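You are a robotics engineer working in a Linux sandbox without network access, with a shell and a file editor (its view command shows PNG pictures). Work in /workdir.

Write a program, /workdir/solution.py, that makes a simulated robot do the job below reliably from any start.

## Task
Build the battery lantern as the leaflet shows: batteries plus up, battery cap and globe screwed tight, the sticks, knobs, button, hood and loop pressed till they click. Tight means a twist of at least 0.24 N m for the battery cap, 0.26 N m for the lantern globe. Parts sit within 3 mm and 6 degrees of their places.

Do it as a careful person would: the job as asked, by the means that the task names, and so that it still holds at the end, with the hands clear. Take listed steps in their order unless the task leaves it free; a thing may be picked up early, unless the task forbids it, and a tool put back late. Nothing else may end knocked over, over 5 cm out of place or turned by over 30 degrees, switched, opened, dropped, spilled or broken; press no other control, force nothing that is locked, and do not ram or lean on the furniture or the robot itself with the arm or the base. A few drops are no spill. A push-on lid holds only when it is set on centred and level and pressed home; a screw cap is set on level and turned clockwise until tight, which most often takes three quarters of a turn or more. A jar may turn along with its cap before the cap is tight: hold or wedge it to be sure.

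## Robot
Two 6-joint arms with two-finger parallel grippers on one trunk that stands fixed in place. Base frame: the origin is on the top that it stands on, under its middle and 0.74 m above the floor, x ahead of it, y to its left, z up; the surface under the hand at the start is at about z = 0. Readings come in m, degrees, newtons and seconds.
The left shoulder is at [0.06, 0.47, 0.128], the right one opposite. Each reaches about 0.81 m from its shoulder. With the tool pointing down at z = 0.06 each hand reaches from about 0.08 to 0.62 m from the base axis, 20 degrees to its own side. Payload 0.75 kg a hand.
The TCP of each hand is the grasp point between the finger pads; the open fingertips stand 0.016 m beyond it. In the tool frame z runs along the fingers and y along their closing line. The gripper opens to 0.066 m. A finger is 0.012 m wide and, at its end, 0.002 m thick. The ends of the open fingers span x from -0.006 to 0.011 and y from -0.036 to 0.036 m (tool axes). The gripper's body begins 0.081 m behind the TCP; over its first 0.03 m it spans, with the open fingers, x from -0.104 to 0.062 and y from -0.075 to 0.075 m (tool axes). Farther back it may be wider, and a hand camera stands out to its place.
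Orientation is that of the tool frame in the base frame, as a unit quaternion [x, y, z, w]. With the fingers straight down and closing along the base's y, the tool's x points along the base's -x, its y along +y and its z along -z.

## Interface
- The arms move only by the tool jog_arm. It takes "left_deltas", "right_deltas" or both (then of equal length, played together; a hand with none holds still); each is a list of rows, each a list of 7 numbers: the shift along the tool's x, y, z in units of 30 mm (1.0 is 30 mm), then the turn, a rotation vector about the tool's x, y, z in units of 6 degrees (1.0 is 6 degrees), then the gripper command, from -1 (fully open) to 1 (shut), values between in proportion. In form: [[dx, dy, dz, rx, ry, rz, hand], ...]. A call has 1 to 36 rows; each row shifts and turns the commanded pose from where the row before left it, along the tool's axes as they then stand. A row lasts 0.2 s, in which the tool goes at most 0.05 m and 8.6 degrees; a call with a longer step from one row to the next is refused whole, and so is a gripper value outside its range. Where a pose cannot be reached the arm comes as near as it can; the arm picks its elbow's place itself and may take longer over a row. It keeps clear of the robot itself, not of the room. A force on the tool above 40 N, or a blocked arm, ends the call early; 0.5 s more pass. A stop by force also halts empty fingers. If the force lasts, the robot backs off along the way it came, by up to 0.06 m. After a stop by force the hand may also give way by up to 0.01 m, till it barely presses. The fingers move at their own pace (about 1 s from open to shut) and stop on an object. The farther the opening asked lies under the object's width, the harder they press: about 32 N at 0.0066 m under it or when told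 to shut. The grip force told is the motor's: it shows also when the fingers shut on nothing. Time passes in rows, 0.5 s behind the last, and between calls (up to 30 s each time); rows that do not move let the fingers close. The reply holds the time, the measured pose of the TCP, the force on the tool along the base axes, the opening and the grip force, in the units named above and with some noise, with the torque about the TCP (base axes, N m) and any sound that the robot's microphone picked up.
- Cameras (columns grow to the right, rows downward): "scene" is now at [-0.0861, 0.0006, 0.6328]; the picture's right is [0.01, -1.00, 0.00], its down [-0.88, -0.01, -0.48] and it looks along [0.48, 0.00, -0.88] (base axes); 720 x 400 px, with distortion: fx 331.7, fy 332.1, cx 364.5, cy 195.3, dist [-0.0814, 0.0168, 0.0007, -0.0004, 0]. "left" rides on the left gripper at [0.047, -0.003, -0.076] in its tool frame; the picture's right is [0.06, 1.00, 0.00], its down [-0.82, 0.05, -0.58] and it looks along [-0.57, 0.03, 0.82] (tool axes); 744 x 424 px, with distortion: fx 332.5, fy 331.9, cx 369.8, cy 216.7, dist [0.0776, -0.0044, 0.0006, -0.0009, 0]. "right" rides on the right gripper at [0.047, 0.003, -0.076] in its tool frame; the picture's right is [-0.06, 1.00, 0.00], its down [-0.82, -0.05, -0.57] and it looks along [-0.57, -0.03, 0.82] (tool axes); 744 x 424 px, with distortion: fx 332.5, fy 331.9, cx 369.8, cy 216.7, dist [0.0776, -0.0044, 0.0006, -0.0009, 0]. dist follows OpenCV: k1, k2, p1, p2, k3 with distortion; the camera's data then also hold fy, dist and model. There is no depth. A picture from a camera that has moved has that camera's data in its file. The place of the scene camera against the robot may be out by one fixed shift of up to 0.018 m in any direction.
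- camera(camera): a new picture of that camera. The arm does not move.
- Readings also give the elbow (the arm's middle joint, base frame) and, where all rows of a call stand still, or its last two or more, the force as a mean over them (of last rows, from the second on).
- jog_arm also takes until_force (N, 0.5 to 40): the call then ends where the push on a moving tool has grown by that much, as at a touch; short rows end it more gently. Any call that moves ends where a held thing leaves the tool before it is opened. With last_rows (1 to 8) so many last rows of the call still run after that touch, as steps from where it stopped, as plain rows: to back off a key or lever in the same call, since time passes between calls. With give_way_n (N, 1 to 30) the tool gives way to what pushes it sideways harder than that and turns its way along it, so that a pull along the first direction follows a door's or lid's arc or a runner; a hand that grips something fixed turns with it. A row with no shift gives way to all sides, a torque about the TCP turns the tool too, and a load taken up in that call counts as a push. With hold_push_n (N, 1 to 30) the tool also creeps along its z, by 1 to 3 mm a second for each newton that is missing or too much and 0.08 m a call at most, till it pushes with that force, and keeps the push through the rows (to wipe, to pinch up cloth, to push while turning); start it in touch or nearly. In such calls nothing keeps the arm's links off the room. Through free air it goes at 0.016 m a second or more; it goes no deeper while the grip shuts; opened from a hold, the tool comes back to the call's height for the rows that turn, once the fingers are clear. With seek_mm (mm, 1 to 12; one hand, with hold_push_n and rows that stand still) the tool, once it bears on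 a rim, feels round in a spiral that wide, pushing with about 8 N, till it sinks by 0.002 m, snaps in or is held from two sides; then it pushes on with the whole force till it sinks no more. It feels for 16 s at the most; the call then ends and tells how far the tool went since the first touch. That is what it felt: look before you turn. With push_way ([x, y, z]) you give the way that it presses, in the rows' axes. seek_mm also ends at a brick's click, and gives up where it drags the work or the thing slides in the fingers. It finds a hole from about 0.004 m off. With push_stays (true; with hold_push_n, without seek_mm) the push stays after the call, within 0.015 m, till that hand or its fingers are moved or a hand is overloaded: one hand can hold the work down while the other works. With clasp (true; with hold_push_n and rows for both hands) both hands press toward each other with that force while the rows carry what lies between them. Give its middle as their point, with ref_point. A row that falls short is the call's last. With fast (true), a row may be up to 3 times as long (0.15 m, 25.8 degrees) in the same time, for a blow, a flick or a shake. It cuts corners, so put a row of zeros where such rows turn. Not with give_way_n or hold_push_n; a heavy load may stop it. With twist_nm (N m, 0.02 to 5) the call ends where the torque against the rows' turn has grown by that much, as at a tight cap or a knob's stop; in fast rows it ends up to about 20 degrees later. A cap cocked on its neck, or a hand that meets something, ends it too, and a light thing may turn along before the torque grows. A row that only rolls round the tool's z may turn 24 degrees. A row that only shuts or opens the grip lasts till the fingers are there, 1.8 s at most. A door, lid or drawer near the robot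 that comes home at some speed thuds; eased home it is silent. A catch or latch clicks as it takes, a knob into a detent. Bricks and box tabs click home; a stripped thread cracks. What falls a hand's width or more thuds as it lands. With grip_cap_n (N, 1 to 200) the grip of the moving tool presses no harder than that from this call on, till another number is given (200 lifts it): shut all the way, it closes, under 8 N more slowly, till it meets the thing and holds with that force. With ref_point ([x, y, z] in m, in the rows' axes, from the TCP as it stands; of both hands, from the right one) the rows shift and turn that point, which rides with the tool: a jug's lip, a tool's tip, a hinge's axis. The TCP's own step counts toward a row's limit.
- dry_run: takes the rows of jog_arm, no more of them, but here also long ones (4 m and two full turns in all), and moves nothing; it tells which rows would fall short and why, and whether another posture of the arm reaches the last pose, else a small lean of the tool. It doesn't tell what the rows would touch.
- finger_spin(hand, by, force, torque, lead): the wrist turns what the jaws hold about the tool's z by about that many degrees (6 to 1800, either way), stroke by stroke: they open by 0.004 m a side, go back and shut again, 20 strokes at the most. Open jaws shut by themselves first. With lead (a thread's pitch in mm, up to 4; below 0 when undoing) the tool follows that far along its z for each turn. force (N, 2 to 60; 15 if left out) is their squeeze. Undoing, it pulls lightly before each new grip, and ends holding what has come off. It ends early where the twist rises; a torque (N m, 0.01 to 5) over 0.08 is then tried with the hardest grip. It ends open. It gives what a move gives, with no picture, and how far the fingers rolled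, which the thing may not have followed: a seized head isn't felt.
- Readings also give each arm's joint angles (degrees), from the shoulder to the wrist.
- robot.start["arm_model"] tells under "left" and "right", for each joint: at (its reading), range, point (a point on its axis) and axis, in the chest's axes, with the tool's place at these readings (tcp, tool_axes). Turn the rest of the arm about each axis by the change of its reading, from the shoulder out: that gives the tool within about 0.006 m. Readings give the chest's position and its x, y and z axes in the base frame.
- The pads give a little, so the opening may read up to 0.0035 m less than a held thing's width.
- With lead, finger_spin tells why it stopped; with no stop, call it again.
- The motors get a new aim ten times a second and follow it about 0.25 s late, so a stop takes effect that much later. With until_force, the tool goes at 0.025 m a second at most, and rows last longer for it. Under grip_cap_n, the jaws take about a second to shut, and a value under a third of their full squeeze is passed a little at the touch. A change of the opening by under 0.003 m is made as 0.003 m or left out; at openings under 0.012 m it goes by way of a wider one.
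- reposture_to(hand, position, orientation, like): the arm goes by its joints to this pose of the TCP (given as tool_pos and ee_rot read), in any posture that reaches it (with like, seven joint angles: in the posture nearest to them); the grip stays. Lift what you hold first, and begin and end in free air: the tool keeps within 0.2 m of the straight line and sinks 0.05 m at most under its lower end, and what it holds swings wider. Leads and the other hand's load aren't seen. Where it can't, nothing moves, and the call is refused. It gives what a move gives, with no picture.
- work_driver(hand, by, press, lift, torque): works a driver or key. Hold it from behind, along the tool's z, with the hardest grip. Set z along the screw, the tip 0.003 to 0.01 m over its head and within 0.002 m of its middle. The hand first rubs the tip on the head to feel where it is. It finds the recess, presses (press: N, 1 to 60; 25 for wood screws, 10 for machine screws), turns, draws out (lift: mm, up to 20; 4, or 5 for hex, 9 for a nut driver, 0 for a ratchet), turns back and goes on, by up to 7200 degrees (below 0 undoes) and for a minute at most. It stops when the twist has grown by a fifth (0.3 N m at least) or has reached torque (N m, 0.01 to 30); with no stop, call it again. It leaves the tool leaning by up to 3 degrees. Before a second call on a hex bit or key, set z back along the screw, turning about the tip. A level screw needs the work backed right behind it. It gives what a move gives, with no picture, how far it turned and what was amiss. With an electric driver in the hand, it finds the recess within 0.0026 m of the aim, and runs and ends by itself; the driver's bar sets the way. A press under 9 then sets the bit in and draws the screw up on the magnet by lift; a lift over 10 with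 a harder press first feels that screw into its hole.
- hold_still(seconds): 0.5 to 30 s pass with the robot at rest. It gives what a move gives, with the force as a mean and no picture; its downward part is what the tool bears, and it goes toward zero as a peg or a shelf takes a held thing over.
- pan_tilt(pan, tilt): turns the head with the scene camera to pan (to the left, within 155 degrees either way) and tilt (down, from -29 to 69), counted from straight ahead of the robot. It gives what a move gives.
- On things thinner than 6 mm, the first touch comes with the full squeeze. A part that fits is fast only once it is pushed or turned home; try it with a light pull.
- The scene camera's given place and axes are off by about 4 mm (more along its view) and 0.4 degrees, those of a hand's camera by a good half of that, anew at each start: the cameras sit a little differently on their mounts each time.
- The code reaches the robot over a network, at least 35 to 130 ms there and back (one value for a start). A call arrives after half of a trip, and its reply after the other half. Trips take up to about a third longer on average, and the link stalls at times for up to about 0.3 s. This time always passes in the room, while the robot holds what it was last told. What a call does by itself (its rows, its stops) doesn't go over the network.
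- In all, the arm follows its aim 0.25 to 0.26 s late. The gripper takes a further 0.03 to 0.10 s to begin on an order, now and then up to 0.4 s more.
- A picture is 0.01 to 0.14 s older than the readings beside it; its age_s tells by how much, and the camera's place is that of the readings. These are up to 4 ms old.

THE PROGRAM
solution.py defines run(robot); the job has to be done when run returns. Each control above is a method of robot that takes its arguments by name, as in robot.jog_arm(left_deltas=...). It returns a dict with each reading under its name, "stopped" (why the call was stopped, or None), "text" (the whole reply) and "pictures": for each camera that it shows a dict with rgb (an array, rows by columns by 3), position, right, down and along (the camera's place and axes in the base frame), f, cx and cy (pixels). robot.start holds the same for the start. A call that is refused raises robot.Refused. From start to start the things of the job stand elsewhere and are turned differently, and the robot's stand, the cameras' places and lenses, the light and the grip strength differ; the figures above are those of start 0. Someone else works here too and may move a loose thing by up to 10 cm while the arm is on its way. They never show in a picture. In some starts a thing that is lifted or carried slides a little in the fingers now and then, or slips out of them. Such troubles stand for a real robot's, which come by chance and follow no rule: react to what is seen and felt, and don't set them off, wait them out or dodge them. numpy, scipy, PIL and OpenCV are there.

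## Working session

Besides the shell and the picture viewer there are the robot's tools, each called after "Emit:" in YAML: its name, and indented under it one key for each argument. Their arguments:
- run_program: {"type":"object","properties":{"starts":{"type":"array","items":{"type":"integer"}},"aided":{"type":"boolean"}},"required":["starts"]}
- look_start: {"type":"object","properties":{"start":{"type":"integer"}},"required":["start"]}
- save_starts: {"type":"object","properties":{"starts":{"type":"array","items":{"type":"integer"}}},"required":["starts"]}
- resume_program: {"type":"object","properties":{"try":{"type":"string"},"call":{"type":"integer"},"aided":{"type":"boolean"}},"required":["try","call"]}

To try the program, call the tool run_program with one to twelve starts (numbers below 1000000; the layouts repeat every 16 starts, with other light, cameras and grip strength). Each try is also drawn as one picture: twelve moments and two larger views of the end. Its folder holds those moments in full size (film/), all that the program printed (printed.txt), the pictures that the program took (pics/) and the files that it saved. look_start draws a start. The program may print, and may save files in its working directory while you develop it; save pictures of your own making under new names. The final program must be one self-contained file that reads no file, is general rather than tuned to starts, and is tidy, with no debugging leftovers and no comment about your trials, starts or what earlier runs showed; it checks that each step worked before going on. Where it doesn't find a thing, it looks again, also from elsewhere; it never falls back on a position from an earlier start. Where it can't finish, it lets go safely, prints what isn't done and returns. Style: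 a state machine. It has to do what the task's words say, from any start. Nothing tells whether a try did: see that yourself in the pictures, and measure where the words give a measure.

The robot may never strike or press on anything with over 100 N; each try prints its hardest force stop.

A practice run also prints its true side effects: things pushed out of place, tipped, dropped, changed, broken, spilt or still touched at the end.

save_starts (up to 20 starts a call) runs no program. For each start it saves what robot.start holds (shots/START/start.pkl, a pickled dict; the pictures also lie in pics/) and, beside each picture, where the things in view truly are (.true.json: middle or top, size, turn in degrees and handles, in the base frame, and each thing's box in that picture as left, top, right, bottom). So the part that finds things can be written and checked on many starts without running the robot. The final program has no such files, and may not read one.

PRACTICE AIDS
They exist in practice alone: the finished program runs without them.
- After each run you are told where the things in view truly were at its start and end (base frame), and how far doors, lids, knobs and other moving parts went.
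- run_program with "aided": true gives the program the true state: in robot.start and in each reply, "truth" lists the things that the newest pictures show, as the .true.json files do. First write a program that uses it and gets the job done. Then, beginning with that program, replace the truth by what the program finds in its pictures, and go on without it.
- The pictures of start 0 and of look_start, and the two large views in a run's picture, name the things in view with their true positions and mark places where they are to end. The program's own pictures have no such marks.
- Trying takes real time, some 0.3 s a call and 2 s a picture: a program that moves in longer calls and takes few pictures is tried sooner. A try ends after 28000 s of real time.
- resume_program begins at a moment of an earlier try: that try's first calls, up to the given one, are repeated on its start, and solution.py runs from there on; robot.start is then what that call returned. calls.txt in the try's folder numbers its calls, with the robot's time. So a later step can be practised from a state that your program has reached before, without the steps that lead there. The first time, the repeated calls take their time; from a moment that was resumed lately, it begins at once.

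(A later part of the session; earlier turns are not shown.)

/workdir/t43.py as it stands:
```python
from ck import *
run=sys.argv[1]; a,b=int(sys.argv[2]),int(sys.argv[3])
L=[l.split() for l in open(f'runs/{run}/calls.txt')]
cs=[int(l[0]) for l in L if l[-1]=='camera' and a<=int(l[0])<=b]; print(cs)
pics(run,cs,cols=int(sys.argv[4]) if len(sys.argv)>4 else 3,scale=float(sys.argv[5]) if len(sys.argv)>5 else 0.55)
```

```bash
cd /workdir && cat src/j_job.py | sed -n 1,420p
```

```text
# ---------------------------------------------------------------- the job

GAZES = [(0, 62), (35, 58), (-35, 58), (0, 45)]
STROKE = 240 * DEG
SNUG_TWIST, TIGHT_TWIST = 0.36, 0.44
PUSHES = (7, 12, 18, 24, 30, 35)
CROWNS = {RING: (0.052, 0.008), HOOD: (0.016, 0.029), LOOP: (0.007, 0.012)}
PATIENCE = 10


def parking(arm):
    return arm.joints_for(pose(DOWN, [0.3, 0.52 * np.sign(arm.chain.shoulder[1]), 0.24]))


class Job:
    """The state machine: each state does its work, checks it and returns the next state."""

    def __init__(self, robot):
        self.link = Link(robot)
        self.arms = [Arm(self.link, side) for side in ("left", "right")]
        self.table = Table(self.arms)
        self.head_shift, self.gaze, self.scent = np.zeros(3), None, np.array([0.35, 0.1, 0])
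        self.arm, self.step, self.seat, self.part, self.move = self.arms[0], None, None, None, None
        self.held = self.goal = self.lookout = None
        self.resume, self.setbacks, self.tries, self.clicks = self.start, 0, 0, 0
        self.sharpness, self.reviewed, self.tight, self.slipped = 0, False, False, False
        self.doubts = []

    def run(self, state):
        while state:
            trace(self, state)
            try:
                state = state()
            except (Setback, self.link.robot.Refused, ValueError, IndexError) as setback:
                print(f"Setback in {state.__name__}: {setback}")
                self.setbacks += 1
                state = self.recover if self.setbacks < PATIENCE + 4 else self.give_up if self.setbacks < PATIENCE + 6 else None
        left = self.doubts + [step.kind.name for step in STEPS if len(self.table.has(step.kind)) < len(step.seats)]
        print("Not done: " + ", ".join(left) if left else "The lantern is built.")

    # ---- moves and looks that the states share

    @property
    def holding(self):
        return self.held is not None and self.arm.width > max(0.3 * self.step.kind.width, self.step.kind.width - 6 * MM)

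    @property
    def clicked(self):
        return self.step.fastening == "click" and self.link.clicks > self.clicks

    def near_seat(self, point, reach):
        return np.linalg.norm((point - self.seat[:3, 3])[:2]) < reach

    def go(self, arm, joints):
        points = hand_points(max(arm.width, 0.033 * (1 - arm.grip)))
        if self.held is not None and arm is self.arm:
            points = np.vstack([points, apply(self.held, self.step.kind.points)])
        way = route(arm, joints, points, self.table.blocks())
        if way is None:
            raise Setback("no clear way")
        arm.follow(way)

    def park(self, but=None):
        for arm in self.arms:
            if arm is not but and abs(arm.joints - parking(arm)).max() > 5 * DEG:
                self.go(arm, parking(arm))

    def head_view(self, gaze=GAZES[0]):
        if gaze != self.gaze:
            self.link.call("pan_tilt", pan=gaze[0], tilt=gaze[1])
            self.gaze = gaze
        view = self.link.view("scene")
        view.frame = shifted(view.frame, self.head_shift)
        return view

    def peer(self, arm, point, distance, near, solids=(), pitches=(-40, -25, -10, 5, 20)):
        """A hand's view of a point, from a roomy posture near the given one from which nothing hides it."""
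        self.park(but=arm)
        tools = viewing_tools(arm, point, (distance, distance + 0.03), pitches, 18, 22 * DEG)
        joints = arm.joints_for(tools)
        costs = strain(arm, joints, hand_points(0.066), self.table.blocks()) + 3 * np.nan_to_num(((joints - near) ** 2).sum(1))
        best = [index for index in np.argsort(costs)[:24] if np.isfinite(costs[index])]
        probes = point + circle(0.008, 0, 6)
        best.sort(key=lambda index: costs[index] + 12 * hidden(probes, (tools[index] @ arm.mount)[:3, 3], solids).mean())
        for index in best[:8]:
            if arm.reaches([raised(arm, joints[index], 0.14), joints[index]]):
                arm.grip = -1.0
                self.go(arm, joints[index])
                return arm.look()
        return None

    def see_held(self, view, widely=False):
        """Measures how the part sits in the fingers, if it shows about as plainly as before; returns how plainly."""
        kind, guess = self.step.kind, view.tool @ self.held
        fit = Fit(kind.shape, view, guess, grip_spread(view.tool, guess, 2, 3))
        if widely and fit.quality < max(kind.sharpness, 0.85 * self.sharpness):
            pads = apply(view.tool, PAD)
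            tilted = [pose(turn(view.tool[:3, 1] * angle * DEG), pads) @ shifted(guess, -pads) for angle in range(-24, 25, 8)]
            fits = [Fit(kind.shape, view, frame, grip_spread(view.tool, frame, 6, 6), search=20) for frame in tilted]
            fit = max([fit] + [other for other in fits if other.quality > fit.quality + 0.1], key=lambda fit: fit.quality)
        note("held", fit.quality, fit.count, show(change_between(inverse(view.tool) @ fit.frame, self.held)), self.arm.width)
        if fit.quality > (0.3 if widely else 0.72 * self.sharpness):
            self.held = inverse(view.tool) @ fit.frame
        return fit.quality

    def see_seat(self, view, with_part=False):
        """Where the seat is in this view, by the lantern as far as it is built, and if wanted by the part that sits on it."""
        shape, screens = self.table.lantern_shape(self.seat), view.screens
        if with_part:
            shape.join(self.step.kind.shape, inverse(self.seat) @ self.part.frame)
        view.screens = screens + self.table.solids(self.part if with_part else None)
        view.screens += [] if self.held is None else self.step.kind.shape.placed(view.tool @ self.held)
        fit = Fit(shape, view, self.seat, spread([1.8, 1.8, 0.3], 0.25), scales=(6, 4, 3, 2, 1.5, 1, 1))
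        note("seat", fit.quality, fit.count, show(change_between(fit.frame, self.seat)), np.sqrt(np.diag(fit.covariance))[:3] * 1e3)
        if fit.quality < 0.34 and fit.count > 100:
            moved = Fit(shape, view, self.seat, spread([12, 12, 2], [2, 2, 6]), search=70, scales=(8, 8, 6, 5, 4, 3, 2, 1.5, 1, 1))
            note("moved", moved.quality, moved.count, show(change_between(moved.frame, self.seat)))
            change = change_between(moved.frame, self.seat) * [1, 1, 0, 0, 0, 1]
            if moved.quality > max(0.34, fit.quality + 0.12) and np.linalg.norm(change * [1, 1, 1, 1, 1, 0.06]) > 5 * MM:
                self.table.foot, self.seat = nudged(self.seat, change) @ inverse(self.seat) @ self.table.foot, nudged(self.seat, change)
                raise Setback("the lantern has moved")
        view.screens = screens
        return fit.frame if fit.quality > 0.25 else self.seat

    def see_fitted(self, view):
        """The part's frame relative to its seat, or None if it is not seen there."""
        step, kind, seat = self.step, self.step.kind, self.see_seat(view)
        view.screens = view.screens + self.table.lantern_shape(seat).placed(seat)
        turns = spins(24)[:8] if kind is CAP else spins(18)[:9] if kind is LOOP else spins(1)
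        levels = [[pose(None, UP * height) @ spin for height in heights for spin in turns]
                  for heights in ({0, step.proud}, {step.proud / 2, step.proud, step.clear})]
        askew = pose(turn([0, 15 * DEG, 0]), [3 * MM, 0, 0.7 * step.clear])
        cocked = list(spins(8) @ askew) if kind in (RING, REFLECTOR, HOOD) else []
        fit = None
        for guesses, covariance in ((levels[0], spread([1.5, 1.5, 2], [1.5, 1.5, 10])), (levels[1] + cocked, spread(4, [7, 7, 10]))):
            if fit is None or fit.quality < kind.sharpness:
                fits = [Fit(kind.shape, view, seat @ guess, covariance, scales=(6, 4, 3, 2, 1, 1)) for guess in guesses]
                better = [other for other in fits if fit is None or other.quality > fit.quality + 0.1]
                fit = max(better, key=lambda fit: fit.quality, default=fit)
        note("measured", fit.quality, fit.count, show(change_between(fit.frame, seat)))
        return inverse(seat) @ fit.frame if fit.quality > kind.sharpness * (1.05 if self.slipped else 0.8) and fit.count > 20 else None

    def place_of(self, height):
        """The tool's frame that holds the part at a height over its seat."""
        return shifted(self.goal, UP * height)

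    def miss(self, goal, point):
        """How far a point of the tool is beside and over the place that it has in a goal frame."""
        shift = apply(self.arm.tool, point) - apply(goal, point)
        return np.linalg.norm(shift[:2]), shift[2]

    def bear_down(self, goal, point, forces=PUSHES):
        """Presses harder and harder until the part clicks or the hand strays, and then eases off without pulling."""
        for force in forces:
            aside, over = self.miss(goal, point)
            astray = aside > 4.5 * MM or over < -(3 + force / 6) * MM
            if self.clicked or astray or not self.arm.press(shifted(goal, UP * over), -force * UP, point):
                break
            note("push", force, show(change_between(self.arm.tool @ pose(None, point), goal @ pose(None, point))), self.arm.read("force"))
        self.arm.press(self.arm.tool, -2 * UP, point)

    def hover(self, tools, opening, height, twist=0):
        """Brings the better arm to a height over one of some tool frames, given relative to the seat, from which it can also
        twist about the seat; returns that frame as seen from there."""
        blocks, ends = self.table.blocks(self.part), np.array([self.seat @ pose(turn(UP * angle)) @ tools for angle in (0, twist)])
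        costs = np.array([efforts(arm, ends, opening, blocks, height).max(0) + 2 * (arm is not self.arm) for arm in self.arms])
        if not np.isfinite(costs.min()):
            raise Setback(f"no hand can stand over the {self.step.kind.name}")
        side, index = np.unravel_index(costs.argmin(), costs.shape)
        arm = self.arm = self.arms[side]
        self.park(but=arm)
        arm.open_to(0.066)
        self.go(arm, arm.joints_for(shifted(self.seat @ tools[index], UP * height)))
        tool = self.see_seat(arm.look(), with_part=True) @ tools[index]
        arm.settle(shifted(tool, UP * height), 1.2 * MM, 4 * MM, tries=3)
        return tool

    def let_go(self, width, top):
        """Opens the fingers and lifts their tips over a height, and on until they have room to open all the way."""
        arm, self.held = self.arm, None
        arm.open_to(width)
        skin = apply(arm.tool, np.vstack([hand_points(opening) for opening in np.linspace(width, 0.066, 4)]))
        lifts = max(top - skin[:, 2].min(), 0) + np.arange(0.012, 0.08, 0.004)
        spare = clearance(skin + lifts[:, None, None] * UP, self.table.blocks(self.part)).min(1)
        arm.rise(lifts[np.minimum(spare, 0.008).argmax()])

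    # ---- getting ready

    def start(self):
        for arm in self.arms:
            arm.grip = -1.0
            arm.follow([raised(arm, arm.joints, 0.24, 0.3)])
            arm.untangle(parking(arm))
            arm.follow([parking(arm)])
        return self.find_foot

    def find_foot(self):
        for gaze in GAZES:
            view = self.head_view(gaze)
            for found in Chart(view, body_screens(self.arms)).candidates(FOOT)[:1]:
                fit = Fit(FOOT.shape, view, found.frame, spread(10, [0.4, 0.4, 3]), scales=(3, 2, 1.5, 1, 1))
                if found.score > 0.45 and fit.quality > 0.4:
                    self.head_shift = self.head_shift - UP * fit.frame[2, 3]
                    self.table.foot = pose(turn(UP * heading(fit.frame[:3, 0])), fit.frame[:3, 3] * [1, 1, 0])
                    view = self.head_view()
                    self.table.furnish(view)
                    self.table.survey(view)
                    self.resume = self.calibrate
                    return self.calibrate
        raise Setback("the lantern's foot is not in view")

    def calibrate(self):
        foot, sightings = self.table.foot, {arm: [] for arm in self.arms}
        for arm, seen in sightings.items():
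            self.arm, views = arm, []
            postures = calibration_postures(arm, foot, self.table.blocks())
            for joints in postures:
                self.go(arm, joints)
                views.append(arm.look())
                reach = 80 if len(seen) < 3 else 25
                fit = Fit(FOOT.shape, views[-1], foot, spread(10, 3), search=reach, scales=(8, 6, 5, 4, 3, 2, 1.5, 1, 1))
                if fit.quality > 0.45:
                    seen.append((views[-1].motors, inverse(views[-1].frame) @ fit.frame))
                if len(views) in (1, len(postures)):
                    fit_mount(arm, views)
                foot = fit_flaws(sightings, foot)
            self.park()
            note("calibrated", len(seen), arm.flaws / DEG, foot[:3, 3])
            if len(seen) < 4:
                raise Setback("the hand's camera does not find the foot")
        shift = (foot - self.table.foot)[:3, 3]
        self.head_shift = self.head_shift + shift
        self.table.shift(shift)
        self.table.foot, self.resume = foot, self.survey
        return self.choose

    def choose(self):
        self.step = next((step for step in STEPS if len(self.table.has(step.kind)) < len(step.seats)), None)
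        if self.step is None:
            return self.finish
        self.seat, self.part, self.setbacks = next_seat(self.table, self.step), None, 0
        return self.survey

    # ---- finding and taking a part

    def wanted(self):
        """The loose part of the step's kind that has given the least trouble."""
        return min((part for part in self.table.loose if part.kind is self.step.kind),
                   key=lambda part: part.troubles - part.score, default=None)

    def survey(self):
        self.park()
        self.table.survey(self.head_view())
        return self.inspect if self.wanted() else self.search

    def search(self):
        """Looks for a part that the head does not see: with the head turned, then with the hands."""
        table = self.table
        for gaze in GAZES[1:3]:
            chart = table.chart(self.head_view(gaze))
            chart.crop()
            table.track(chart, np.inf)
            table.discover(chart, table.phantoms, 0.55)
            if self.wanted():
                return self.inspect
        spots = [np.array([x, y, 0]) for x in (0.06, 0.22, 0.38, 0.54) for y in np.linspace(-0.5, 0.5, 6)] + [table.foot[:3, 3]]
        for spot in [self.scent] + sorted(spots, key=lambda spot: np.linalg.norm(spot - self.scent)):
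            self.arm = table.nearest_arm(spot)
            near = self.arm.joints_for(pose(DOWN, [0.3, spot[1], 0.2])) + [0, 0, 0, 0, 0, (0, 1.5, -1.5)[self.setbacks % 3]]
            view = self.peer(self.arm, spot, 0.28, near, table.screens())
            if view:
                chart = table.chart(view, self.arm, middle=spot, half=(0.3, 0.3))
                chart.crop()
                table.track(chart, np.inf)
                table.discover(chart, [part for part in table.phantoms if part.troubles > 1], 0.5)
                if self.setbacks and not self.wanted():
                    table.hunt(self.step.kind, view, self.arm, spot)
                if self.wanted():
                    return self.inspect
        self.resume = self.presume if self.part and self.near_seat(self.scent, 0.07) else self.survey
        raise Setback(f"no {self.step.kind.name} is to be seen")

    def inspect(self):
        """Looks at the part from close by, with the arm that is likely to take it."""
        part = self.part = self.wanted()
        guesses = moves(self.table, self.step, part, self.seat, 1)
        self.arm = guesses[0].arm if guesses else self.table.nearest_arm(part.middle)
        near = self.arm.joints_for(part.frame @ guesses[0].grasp) if guesses else self.arm.joints
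        solids = self.table.solids(part) + self.table.screens()
        for _ in range(2):
            view = self.peer(self.arm, part.middle, 0.15 + part.kind.height / 3, near, solids)
            if view and self.table.confirm(part, view, self.arm, fallen=self.setbacks > 0 or part.moves > 0):
                return self.plan
            near = near + [0, 0, 0, 0, 0, -1.6 * np.sign(near[5])]
        note("not there", part.kind.name, part.middle, part.score)
        self.table.reject(part)
        return self.survey

    def plan(self):
        """Picks a way to the seat or, where there is none or it keeps failing, a way out of the place where the part is."""
        table, part = self.table, self.part
        planners = [lambda table, part: moves(table, self.step, part, self.seat), makeshifts, shoves]
        for move in (move for planner in planners[::-1 if part.troubles % 4 == 3 else 1] for move in planner(table, part)):
            grasp = part.frame @ move.grasp
            inward = unit((move.arm.chain.shoulder - grasp[:3, 3]) * [1, 1, 0])
            tools = np.array([shifted(grasp, shift) for shift in (UP * 0.05, 0, inward * 8 * MM - UP * 5 * MM)])
            if move.arm.reaches(move.arm.joints_for(tools)):
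                self.move, self.arm = move, move.arm
                note("plan", move.arm.side, "pitch", np.arctan2(move.grasp[2, 0], -move.grasp[2, 2]) / DEG, "open", move.opening, "at", part.middle, part.lying, None if move.stop is None else move.stop[:3, 3], move.stroke)
                self.park(but=self.arm)
                return self.approach
        part.troubles += 1
        raise Setback(f"no way to take the {part.kind.name}")

    def approach(self):
        """Brings the fingers down to the part, after a last look from right over it."""
        arm, part, kind = self.arm, self.part, self.step.kind
        opening, tool = self.move.opening, part.frame @ self.move.grasp
        self.resume = self.presume if self.near_seat(part.middle, 0.012) else self.survey
        over = apply(part.frame, kind.points)[:, 2].max() - apply(tool, hand_points(opening))[:, 2].min() + 0.01
        arm.grip = 1 - opening / 0.033
        self.go(arm, arm.joints_for(shifted(tool, UP * over)))
        arm.settle(shifted(tool, UP * over), 1.5 * MM, 3 * MM, tries=2)
        view = arm.look()
        view.screens += self.table.solids(part)
        fits = [Fit(kind.shape, view, part.frame, resting_spread(part, 3), search=reach) for reach in (0, 25)]
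        fit = max(fits, key=lambda fit: fit.quality)
        note("hover", fit.quality, fit.count, show(change_between(fit.frame, part.frame)), fit.frame[:3, 3] * 1e3)
        part.troubles += 1
        if fit.quality < kind.sharpness - 0.17 and fit.count > 15:
            raise Setback(f"the {kind.name} is no longer there")
        tool, part.frame = follower(part.frame, fit.frame) @ tool, fit.frame if kind is BATTERY else right_way_round(kind, fit.frame, view)
        if part.frame[:3, 2] @ fit.frame[:3, 2] < 0:
            return self.plan
        arm.settle(shifted(tool, UP * over), 2 * MM, 4 * MM, tries=2)
        if not arm.lower(shifted(tool, UP * 2 * MM), stride=10 * MM) and arm.tool[2, 3] > tool[2, 3] + 4 * MM:
            raise Setback("something is in the fingers' way")
        arm.settle(tool, 1 * MM, 1.2 * MM, tries=3)
        note("at grasp", show(change_between(arm.tool, tool)), arm.droop / DEG)
        return self.take if self.move.stroke is None else self.shove

    def shove(self):
        arm, part = self.arm, self.part
        arm.slide(shifted(arm.tool, self.move.stroke), 0.1, touching=True)
        note("shoved", arm.tool[:3, 3], arm.read("force"))
        part.frame, part.troubles = shifted(part.frame, unit(self.move.stroke) * SHOVE), 0
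        arm.slide(shifted(arm.tool, -unit(self.move.stroke) * 4 * MM), touching=True)
        arm.rise(0.05)
        self.setbacks += 1
        return self.survey if self.setbacks < PATIENCE else self.finish

    def take(self):
        arm, part, kind = self.arm, self.part, self.step.kind
        arm.open_to(0)
        note("width", arm.width)
        if abs(arm.width + 1.2 * MM - kind.width) > min(3 * MM, 0.6 * kind.width):
            self.let_go(self.move.opening, apply(part.frame, kind.points)[:, 2].max())
            raise Setback(f"the fingers missed the {kind.name}")
        self.held, self.resume = clamped(kind, inverse(arm.tool) @ part.frame), self.survey
        self.table.loose.remove(part)
        arm.rise(0.035)
        self.lookout, self.sharpness, self.tries = arm.joints, 0, 0
        self.clicks, self.tight, self.slipped = self.link.clicks, False, False
        return self.review

    def review(self):
        """Sees how the part sits in the fingers, against the plain table."""
        self.reviewed = self.sharpness > 0
        if self.reviewed:
            self.go(self.arm, self.lookout)
        self.sharpness = self.see_held(self.arm.look(), widely=True)
        if not self.holding:
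            raise Setback(f"the {self.step.kind.name} is not in the fingers")
        if self.sharpness < self.step.kind.sharpness - 0.3 and self.move.stop is None:
            raise Setback(f"the {self.step.kind.name} does not sit in the fingers as it should")
        return self.aim if self.move.stop is None else self.put_down

    def laying_tool(self):
        """A tool frame that leaves the held part on the bare table: in a usual rest if that can be, else leaning, else in any rest."""
        arm, kind, blocks = self.arm, self.step.kind, self.table.blocks()
        usual = list(table_rests(kind, free_spots(self.table, self.part, [arm.tool[:3, 3]])))
        usual[:0] = [] if self.move.stop is None else [self.move.stop[None]]
        roomy = free_spots(self.table, self.part, [home_ground(arm)], 4)
        others = [np.concatenate([pose(None, spot) @ kind.placings(rest) for spot in roomy]) for rest, _ in kind.rests]
        tipping = [(lean, gap, others[:1]) for lean, gap in ((30, 0), (40, 0), (50, 8), (54, 27)) if kind is REFLECTOR]
        for lean, gap, choices in [(0, 0, usual), (0, 4, usual), (8, 0, usual), (20, 4, usual), *tipping,
                                   (0, 0, others), (20, 4, others), (45, 10, others)]:
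            for rests in choices:
                tools = pose(None, UP * gap * MM) @ np.vstack([laying_tools(kind, self.held, rests, way * DEG) for way in {lean, -lean}])
                costs = efforts(arm, tools, kind.opening, blocks, 0.03, 0.45) + whims(self.part.moves, len(tools))
                for index in np.argsort(costs)[:4]:
                    way = np.array([shifted(tools[index], UP * 0.03), tools[index]])
                    if np.isfinite(costs[index]) and arm.reaches(arm.joints_for(way)):
                        note("laying", lean, gap, costs[index], (tools[index] @ self.held)[2, 2])
                        return tools[index]
        raise Setback(f"no place to put the {kind.name} down")

    def put_down(self):
        """Leaves the held part on the table, for a new grip."""
        arm, part, tool = self.arm, self.part, self.laying_tool()
        self.go(arm, arm.joints_for(shifted(tool, UP * 0.022)))
        if arm.lower(shifted(tool, UP * 5 * MM), stride=9 * MM):
            arm.lower(shifted(tool, -UP * 1.5 * MM))
        part.frame, part.moves, part.troubles, part.score = tool @ self.held, part.moves + 1, 0, 1
        part.frame = settled(part)
        note("put down", show(change_between(arm.tool, tool)), part.middle)
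        self.table.loose.append(part)
        self.let_go(part.kind.opening, apply(part.frame, part.kind.points)[:, 2].max())
        self.setbacks += part.moves > 5
        return self.survey if self.setbacks < PATIENCE else self.finish

    # ---- fitting it

    def aim(self):
        """Brings the part over its seat and measures both in one picture."""
        arm, step, blocks = self.arm, self.step, self.table.blocks()
        for leans in ((0,), (-3, 3)):
            tools = np.vstack([self.seat @ step.turns @ pose(turn(self.held[1, :3] * lean * DEG)) @ inverse(self.held) for lean in leans])
            costs = efforts(arm, pose(None, UP * step.proud) @ tools, step.opening, blocks, step.clear - step.proud + 0.012, 0.3)
```

```bash
cd /workdir && sed -n 183,215p runs/057_start137/calls.txt | tr '\n' ';'; sed -n 305,335p runs/057_start137/calls.txt | tr '\n' ';'; python t43.py 057_start137 183 212 3 0.6 && cp tmp/m.png tmp/m1.png && python t43.py 057_start137 309 340 3 0.6 && cp tmp/m.png tmp/m2.png
```

```text
183 313.1 s jog_arm;184 313.1 s camera;185 321.9 s dry_run;186 323.3 s jog_arm;187 324.5 s jog_arm;188 325.6 s jog_arm;189 325.7 s camera;190 327.2 s jog_arm;191 328.3 s jog_arm;192 329.5 s jog_arm;193 330.7 s jog_arm;194 331.9 s jog_arm;195 333.1 s jog_arm;196 334.2 s jog_arm;197 336.2 s jog_arm;198 336.3 s camera;199 339.8 s jog_arm;200 341.0 s jog_arm;201 341.0 s camera;202 342.6 s jog_arm;203 343.8 s jog_arm;204 344.9 s jog_arm;205 346.1 s jog_arm;206 347.3 s jog_arm;207 348.5 s jog_arm;208 349.7 s jog_arm;209 350.8 s jog_arm;210 352.0 s jog_arm;211 353.2 s jog_arm;212 354.4 s jog_arm;213 355.6 s jog_arm;214 356.7 s jog_arm;215 357.9 s jog_arm;305 528.2 s jog_arm;306 528.2 s camera;307 539.0 s dry_run;308 542.0 s jog_arm;309 542.1 s camera;310 554.4 s jog_arm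;311 554.5 s camera;312 564.4 s dry_run;313 569.9 s jog_arm;314 569.9 s camera;315 579.8 s dry_run;316 583.7 s jog_arm;317 583.7 s camera;318 595.3 s jog_arm;319 595.4 s camera;320 606.0 s dry_run;321 610.8 s jog_arm;322 610.9 s camera;323 621.1 s dry_run;324 625.8 s jog_arm;325 625.8 s camera;326 637.5 s jog_arm;327 637.6 s camera;328 647.6 s dry_run;329 654.0 s jog_arm;330 654.0 s camera;331 662.6 s dry_run;332 665.6 s jog_arm;333 665.7 s camera;334 680.8 s jog_arm;335 680.9 s camera;[184, 189, 198, 201]
[309, 311, 314, 317, 319, 322, 325, 327, 330, 333, 335, 338]
```

View /workdir/tmp/m1.png

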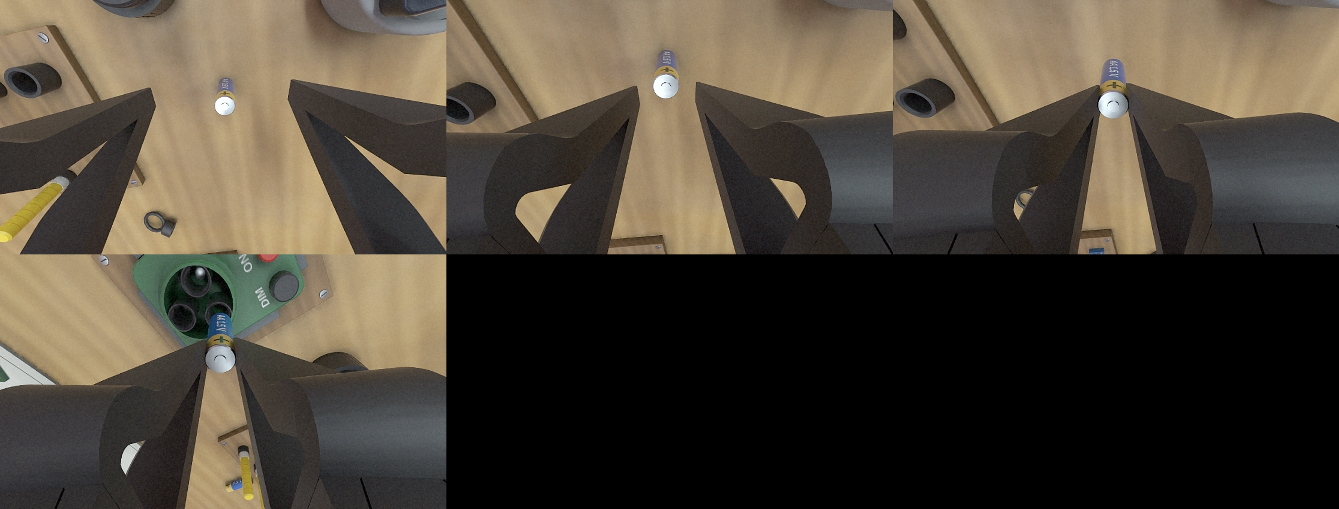

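View /workdir/tmp/m2.png

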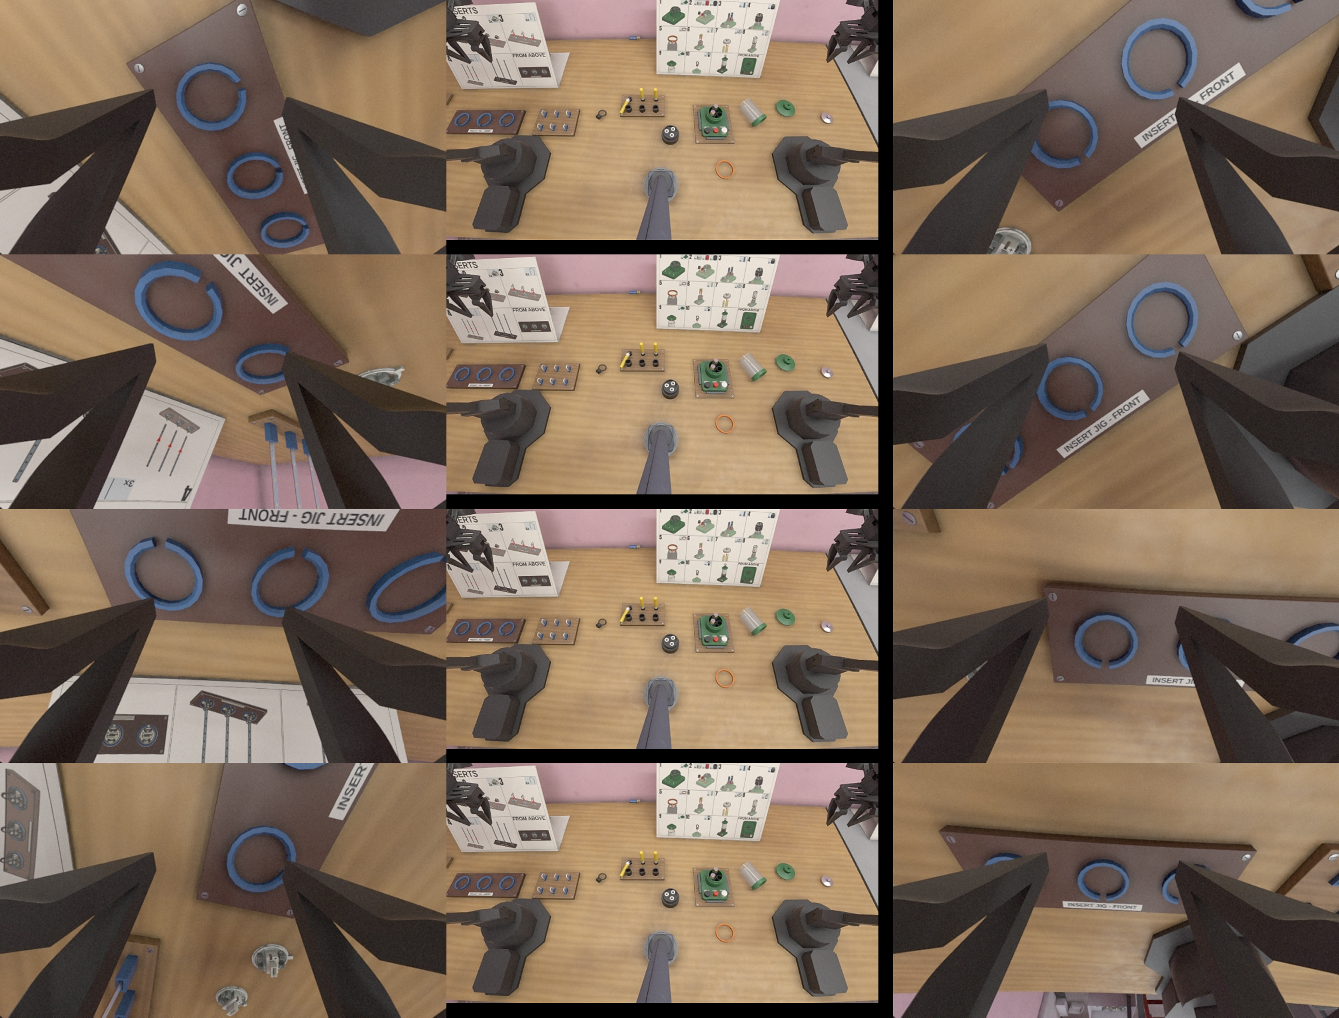

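```bash
cd /workdir && cat src/j_job.py | sed -n 420,760p
```

```text
            costs = efforts(arm, pose(None, UP * step.proud) @ tools, step.opening, blocks, step.clear - step.proud + 0.012, 0.3)
            if np.isfinite(costs.min()):
                break
        else:
            raise Setback(f"the {step.kind.name} cannot be set on in this grip")
        self.goal, planned = tools[costs.argmin()], self.held
        posts = np.array([shifted(self.place_of(step.clear + 0.012), self.goal[:3, 1] * side * step.peek) for side in (-1, 1)])
        post = posts[efforts(arm, posts, arm.width, blocks, 0, 1).argmin()]
        self.go(arm, arm.joints_for(post))
        arm.settle(post, 2 * MM, 2 * MM, tries=2)
        view = arm.look()
        if self.see_held(view) < (0.35 if step.kind is BATTERY else 0.72) * self.sharpness and not self.reviewed:
            return self.review
        target = self.see_seat(view) @ inverse(self.seat) @ self.goal @ planned
        self.goal = follower(self.goal @ self.held, target) @ self.goal
        if step.peek:
            arm.slide(self.place_of(step.clear + 0.012))
        return self.hook if step.fastening == "hook" else self.insert

    def insert(self):
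        """Lowers the part into its seat; where it meets a rim, it is lifted and tried again, and at last it feels its way.
        Nothing centres the reflector, so the hand has to be truer with it."""
        arm, step, bottom = self.arm, self.step, self.held[:3, 3]
        for feeling in (False, False, step.kind is not STICK or self.tries > 0):
            arm.slide(self.place_of(step.clear + 4.5 * MM))
            arm.settle(self.place_of(step.clear + 4.5 * MM), 0.7 * MM, 2 * MM, bottom, tries=3)
            note("over seat", show(change_between(arm.tool @ self.held, self.goal @ self.held)), arm.droop / DEG)
            stages = ((step.clear - 3 * MM, 2.5 * MM), (step.home + 4 * MM, 8 * MM), (step.proud - 1.5 * MM, 2.5 * MM))
            if not all(arm.lower(self.place_of(height), bottom, stride) for height, stride in stages):
                if feeling and self.miss(self.goal, bottom)[1] > step.home:
                    arm.seek(7)
                    arm.lower(self.place_of(step.proud - 1.5 * MM), bottom)
            note("set on", feeling, show(change_between(arm.tool @ self.held, self.goal @ self.held)), arm.read("force"))
            aside, over = self.miss(self.goal, bottom)
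            leeway = 1.1 * MM if step.kind is REFLECTOR and not feeling else 3.5 * MM
            if aside < leeway and over < step.home or self.clicked:
                return self.push if step.fastening == "click" and step.kind is not LOOP else self.release
        return self.back_off

    def back_off(self):
        """Lifts the part out again, for a new look at it."""
        self.arm.rise(max(self.step.clear + 0.012 - self.miss(self.goal, self.held[:3, 3])[1], 0.005))
        self.tries += 1
        if self.tries > 2:
            raise Setback(f"the {self.step.kind.name} does not go in")
        return self.review

    def hook(self):
        """Hooks the ring's low, far side over the neck, draws it up to the neck, and lowers and levels it there. The inner fingertip
        stays on or over the neck's rim, lest it wedge, and the ring's near side ends well under it, lest it cock as it falls."""
        arm, middle, away = self.arm, self.held[:3, 3], -unit(self.goal[:3, 1] * [1, 1, 0])
        tool, near_side, tips = self.place_of(self.step.clear), apply(self.held, [0, RING.aside, 0]), hand_points(arm.width)
        rim = (tool @ self.held)[2, 3]

        def over_rim(points):
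            return apply(arm.tool, points)[..., 2].min() - rim

        def lowered(near_height, tips_height):
            note("hooked", over_rim(near_side) * 1e3, over_rim(tips) * 1e3, arm.read("force"))
            return over_rim(near_side) < near_height or over_rim(tips) < tips_height or arm.read("force")[2] > 5

        arm.slide(shifted(tool, UP * 8 * MM + away * 2 * MM))
        arm.settle(shifted(tool, UP * 8 * MM + away * 2 * MM), point=middle)
        arm.slide(shifted(tool, -UP * 1 * MM + away * 2 * MM), touching=True)
        for sink in np.arange(2, 14, 1.5) * MM:
            arm.press(shifted(tool, -UP * sink), -2 * UP - 1.5 * away, middle)
            shift = apply(arm.tool, middle) - apply(tool, middle)
            if shift[2] > -6 * MM and shift @ away > 0.7 * MM:
                note("drawn again")
                arm.press(tool, -2.5 * away, middle)
            elif lowered(-2.5 * MM, 1.2 * MM):
                break
        pads, lift = apply(arm.tool, PAD), 1.5 * max(-over_rim(tips), 0)
        level = pose(turn(np.cross(away, UP) * 4 * DEG), pads + 0.8 * MM * away + lift * UP) @ shifted(arm.tool, -pads)
        arm.slide(shifted(level, UP * 0.8 * MM), touching=True)
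        note("level")
        for sink in np.arange(0, 9, 1) * MM:
            if lowered(-3.7 * MM, -0.5 * MM):
                break
            arm.press(shifted(level, -UP * sink), -1 * UP, middle)
        note("levelled", show(change_between(arm.tool @ self.held, self.goal @ self.held)), arm.read("force"))
        return self.release

    def push(self):
        """Presses the part home in the fingers. One that neither clicks nor slides in them is not in its seat."""
        self.bear_down(self.goal, self.held[:3, 3])
        aside, over = self.miss(self.goal, self.held[:3, 3])
        note("eased", aside * 1e3, over * 1e3, self.arm.read("force"))
        return self.release if self.clicked or aside < 4.5 * MM and (over < 0 or self.tries > 0) else self.back_off

    def release(self):
        step, self.resume = self.step, self.presume
        self.let_go(step.opening, self.seat[2, 3] + step.proud + step.kind.height)
        return self.presume

    def presume(self):
        """Takes the part to be on its seat, until a look shows otherwise."""
        self.part.frame, self.tries, self.resume = shifted(self.seat, UP * self.step.proud), 0, self.examine
        self.table.loose = [part for part in self.table.loose if part is not self.part] + [self.part]
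        return self.examine

    def examine(self):
        """Sees how the part sits on the lantern, if need be also from the side, and what it still needs."""
        arm, step, kind = self.arm, self.step, self.step.kind
        arm.open_to(0.066)
        for sideways in (False, True):
            middle, distance = apply(self.seat, kind.middle), 0.15 + kind.height / 3
            view = self.peer(arm, middle, distance, arm.joints, pitches=(-10, -25)) if sideways else arm.look()
            seen = self.see_fitted(view) if view else None
            if seen is not None:
                self.part.frame = self.seat @ seen
                aside, over, lean = np.linalg.norm(seen[:2, 3]), seen[2, 3], lean_of(seen)
                done = step.fastening in ("drop", "hook") or self.tight or self.tries > 2
                if done and aside < 3 * MM and over < 4 * MM and lean < 6 * DEG:
                    return self.record
                if aside < 3.5 * MM and over < step.home + 2 * MM and self.tries <= 2 and not self.clicked and (sideways or not done):
                    self.tries += 1
                    return self.screw if step.fastening == "screw" else self.poke
            if self.clicked:
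                return self.record
        if seen is None:
            self.table.loose.remove(self.part)
        self.resume, self.scent = self.survey, self.seat[:3, 3] * [1, 1, 0]
        raise Setback(f"the {kind.name} is not in its seat")

    def poke(self):
        """Presses the part home with the fingertips. The loop is first turned across the foot, and the fingertips are lifted off it
        before they open wide, lest they drag the lantern."""
        step, kind = self.step, self.step.kind
        opening, crown = CROWNS.get(kind, (0, kind.height))
        sitting = inverse(self.seat) @ self.part.frame
        over, yaw = max(sitting[2, 3], step.proud), (heading(sitting[:3, 0]) + np.pi / 2) % np.pi - np.pi / 2
        pitches = np.arange(-40, 41, 10) if kind is LOOP else np.arange(-20, 21, 10)
        leans = [pose(lean, UP * crown - lean @ TIPS) for lean in about(1, pitches * DEG) @ DOWN]
        turns = pose(turn(UP * yaw)) @ spins(4)[1::2] if kind is LOOP else spins(24)
        height = over + kind.height - crown + 0.014
        tool = self.hover((turns[:, None] @ leans).reshape(-1, 4, 4), max(opening, 0.012), height, -yaw * (kind is LOOP))
        arm = self.arm
        arm.open_to(opening + 0.02 * (kind is LOOP))
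        arm.lower(shifted(tool, UP * (over + 4 * MM)), TIPS, 6 * MM)
        if kind is LOOP:
            arm.open_to(opening)
            tool = pose(turn(-UP * yaw), apply(tool, TIPS)) @ shifted(tool, -apply(tool, TIPS))
            arm.slide(shifted(tool, UP * (over + 4 * MM)))
        if not arm.lower(shifted(tool, -UP * 4 * MM), TIPS) and self.miss(tool, TIPS)[1] < over + 5 * MM:
            if kind is LOOP:
                arm.open_to(0)
            self.bear_down(tool, TIPS, PUSHES if step.fastening == "click" else PUSHES[:1])
        note("poked", show(change_between(arm.tool, tool)))
        if kind is LOOP:
            arm.open_to(opening + 1.5 * MM)
            arm.rise(6 * MM)
        self.let_go(opening + 0.02 * (kind is LOOP), self.seat[2, 3] + over + kind.height)
        return self.examine

    def screw(self):
        """Runs the part down its thread in long strokes, twists it snug and wrings it tight, with the hand set on its axis for each go."""
        step, turned, free, snug = self.step, 0, True, False
        over = step.proud if self.tries == 1 else np.clip(self.part.frame[2, 3] - self.seat[2, 3], 0, step.proud)
        tool = self.hover(spins(24) @ pose(DOWN, UP * (step.kind.height - 0.014 + over)), 0.066, 0.038)
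        arm = self.arm
        arm.slide(tool)
        while not self.tight and turned < 1600 * DEG:
            joints = arm.joints_for(shifted(tool, -UP * min(LEAD * turned / (2 * np.pi), over)))
            joints[5] = -STROKE / 2 * free
            arm.follow([joints])
            arm.settle(arm.chain.forward(joints), tries=4)
            if free:
                free = arm.twirl(STROKE) and turned < 3 * STROKE
                turned += arm.joints[5] - joints[5]
                note("twirl", (arm.joints[5] - joints[5]) / DEG, show(change_between(arm.tool, tool)), arm.read("torque"))
            elif snug:
                self.tight, snug, turned = arm.wring(TIGHT_TWIST), False, turned + STROKE / 2
            else:
                reply = self.link.call("finger_spin", hand=arm.side, by=200, lead=LEAD / MM, torque=SNUG_TWIST)
                note("spin", reply["fingers rolled"], reply["strokes"], show(change_between(arm.tool, tool)), arm.width)
                arm.forget()
                arm.open_to(0.066)
                turned, snug = turned + reply["fingers rolled"] * DEG, "twist" in reply["text"]
        self.let_go(0.066, self.seat[2, 3] + step.kind.height)
        return self.examine

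    def record(self):
        """Counts the part as fitted."""
        part, fastening = self.part, self.step.fastening
        if fastening == "click" and not self.clicked or fastening == "screw" and not self.tight:
            self.doubts.append(f"{part.kind.name} (in its seat, but not {'heard to click' if fastening == 'click' else 'felt tight'})")
        spin = heading((inverse(self.seat) @ part.frame)[:3, 0]) if part.kind is CAP else 0
        part.frame = inverse(self.table.foot) @ self.seat @ pose(turn(UP * spin))
        self.table.loose.remove(part)
        self.table.fitted.append(part)
        self.resume = self.survey
        return self.choose

    # ---- endings

    def recover(self):
        """Gets the hand free and, if it still holds a part, leaves that on the table."""
        arm = self.arm
        if self.holding:
            arm.rise(0.03)
            self.move.stop = None
            return self.put_down
        if self.held is not None:
            self.held, self.slipped, self.scent = None, True, arm.tool[:3, 3] * [1, 1, 0]
            self.resume = self.presume if self.near_seat(self.scent, 0.07) else self.survey
        arm.open_to(min(arm.width + 0.008, 0.066))
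        arm.rise(0.05)
        arm.untangle(parking(arm))
        return self.resume if self.setbacks < PATIENCE else self.finish

    def give_up(self):
        """Lowers a part that is still held until it rests on something, and lets go of it there."""
        arm, kind = self.arm, self.step and self.step.kind
        if self.holding:
            arm.lower(shifted(arm.tool, -UP * apply(arm.tool @ self.held, kind.points)[:, 2].min()), stride=6 * MM)
            self.let_go(kind.opening, apply(arm.tool @ self.held, kind.points)[:, 2].max())
        return self.finish

    def finish(self):
        self.park()
        return None


def run(robot):
    job = Job(robot)
    job.run(job.start)
```

```bash
cd /workdir && sed -n 225,306p runs/057_start137/calls.txt | tr '\n' ';'; python t43.py 057_start137 225 307 4 0.5
```

```text
225 370.0 s jog_arm;226 371.2 s jog_arm;227 372.4 s jog_arm;228 373.6 s jog_arm;229 374.7 s jog_arm;230 375.9 s jog_arm;231 377.1 s jog_arm;232 378.2 s jog_arm;233 379.2 s jog_arm;234 381.1 s jog_arm;235 382.4 s jog_arm;236 382.5 s camera;237 386.9 s jog_arm;238 387.0 s camera;239 389.3 s dry_run;240 393.5 s jog_arm;241 393.5 s camera;242 395.8 s dry_run;243 397.2 s jog_arm;244 398.4 s jog_arm;245 398.5 s camera;246 399.9 s jog_arm;247 401.1 s jog_arm;248 402.3 s jog_arm;249 403.5 s jog_arm;250 404.5 s jog_arm;251 406.4 s jog_arm;252 406.5 s camera;253 409.8 s jog_arm;254 411.0 s jog_arm;255 411.1 s camera;256 412.6 s jog_arm;257 413.8 s jog_arm;258 414.9 s jog_arm;259 416.1 s jog_arm;260 417.3 s jog_arm;261 418.5 s jog_arm;262 419.6 s jog_arm;263 420.8 s jog_arm;264 422.0 s jog_arm;265 423.2 s jog_arm;266 424.4 s jog_arm;267 425.5 s jog_arm;268 426.7 s jog_arm;269 427.9 s jog_arm;270 428.9 s jog_arm;271 430.8 s jog_arm;272 432.1 s jog_arm;273 432.2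 s camera;274 436.7 s jog_arm;275 436.8 s camera;276 441.3 s dry_run;277 446.6 s jog_arm;278 446.7 s camera;279 451.6 s dry_run;280 453.0 s jog_arm;281 454.2 s jog_arm;282 455.4 s jog_arm;283 455.4 s camera;284 456.9 s jog_arm;285 458.0 s jog_arm;286 459.2 s jog_arm;287 460.2 s jog_arm;288 462.2 s jog_arm;289 462.2 s camera;290 462.5 s dry_run;291 465.1 s jog_arm;292 466.1 s jog_arm;293 468.4 s jog_arm;294 472.6 s jog_arm;295 472.6 s camera;296 481.6 s dry_run;297 487.0 s jog_arm;298 487.1 s camera;299 497.2 s dry_run;300 501.5 s jog_arm;301 501.5 s camera;302 515.2 s jog_arm;303 515.2 s camera;304 526.1 s dry_run;305 528.2 s jog_arm;306 528.2 s camera;[236, 238, 241, 245, 252, 255, 273, 275, 278, 283, 289, 295, 298, 301, 303, 306]
```

View /workdir/tmp/m.png

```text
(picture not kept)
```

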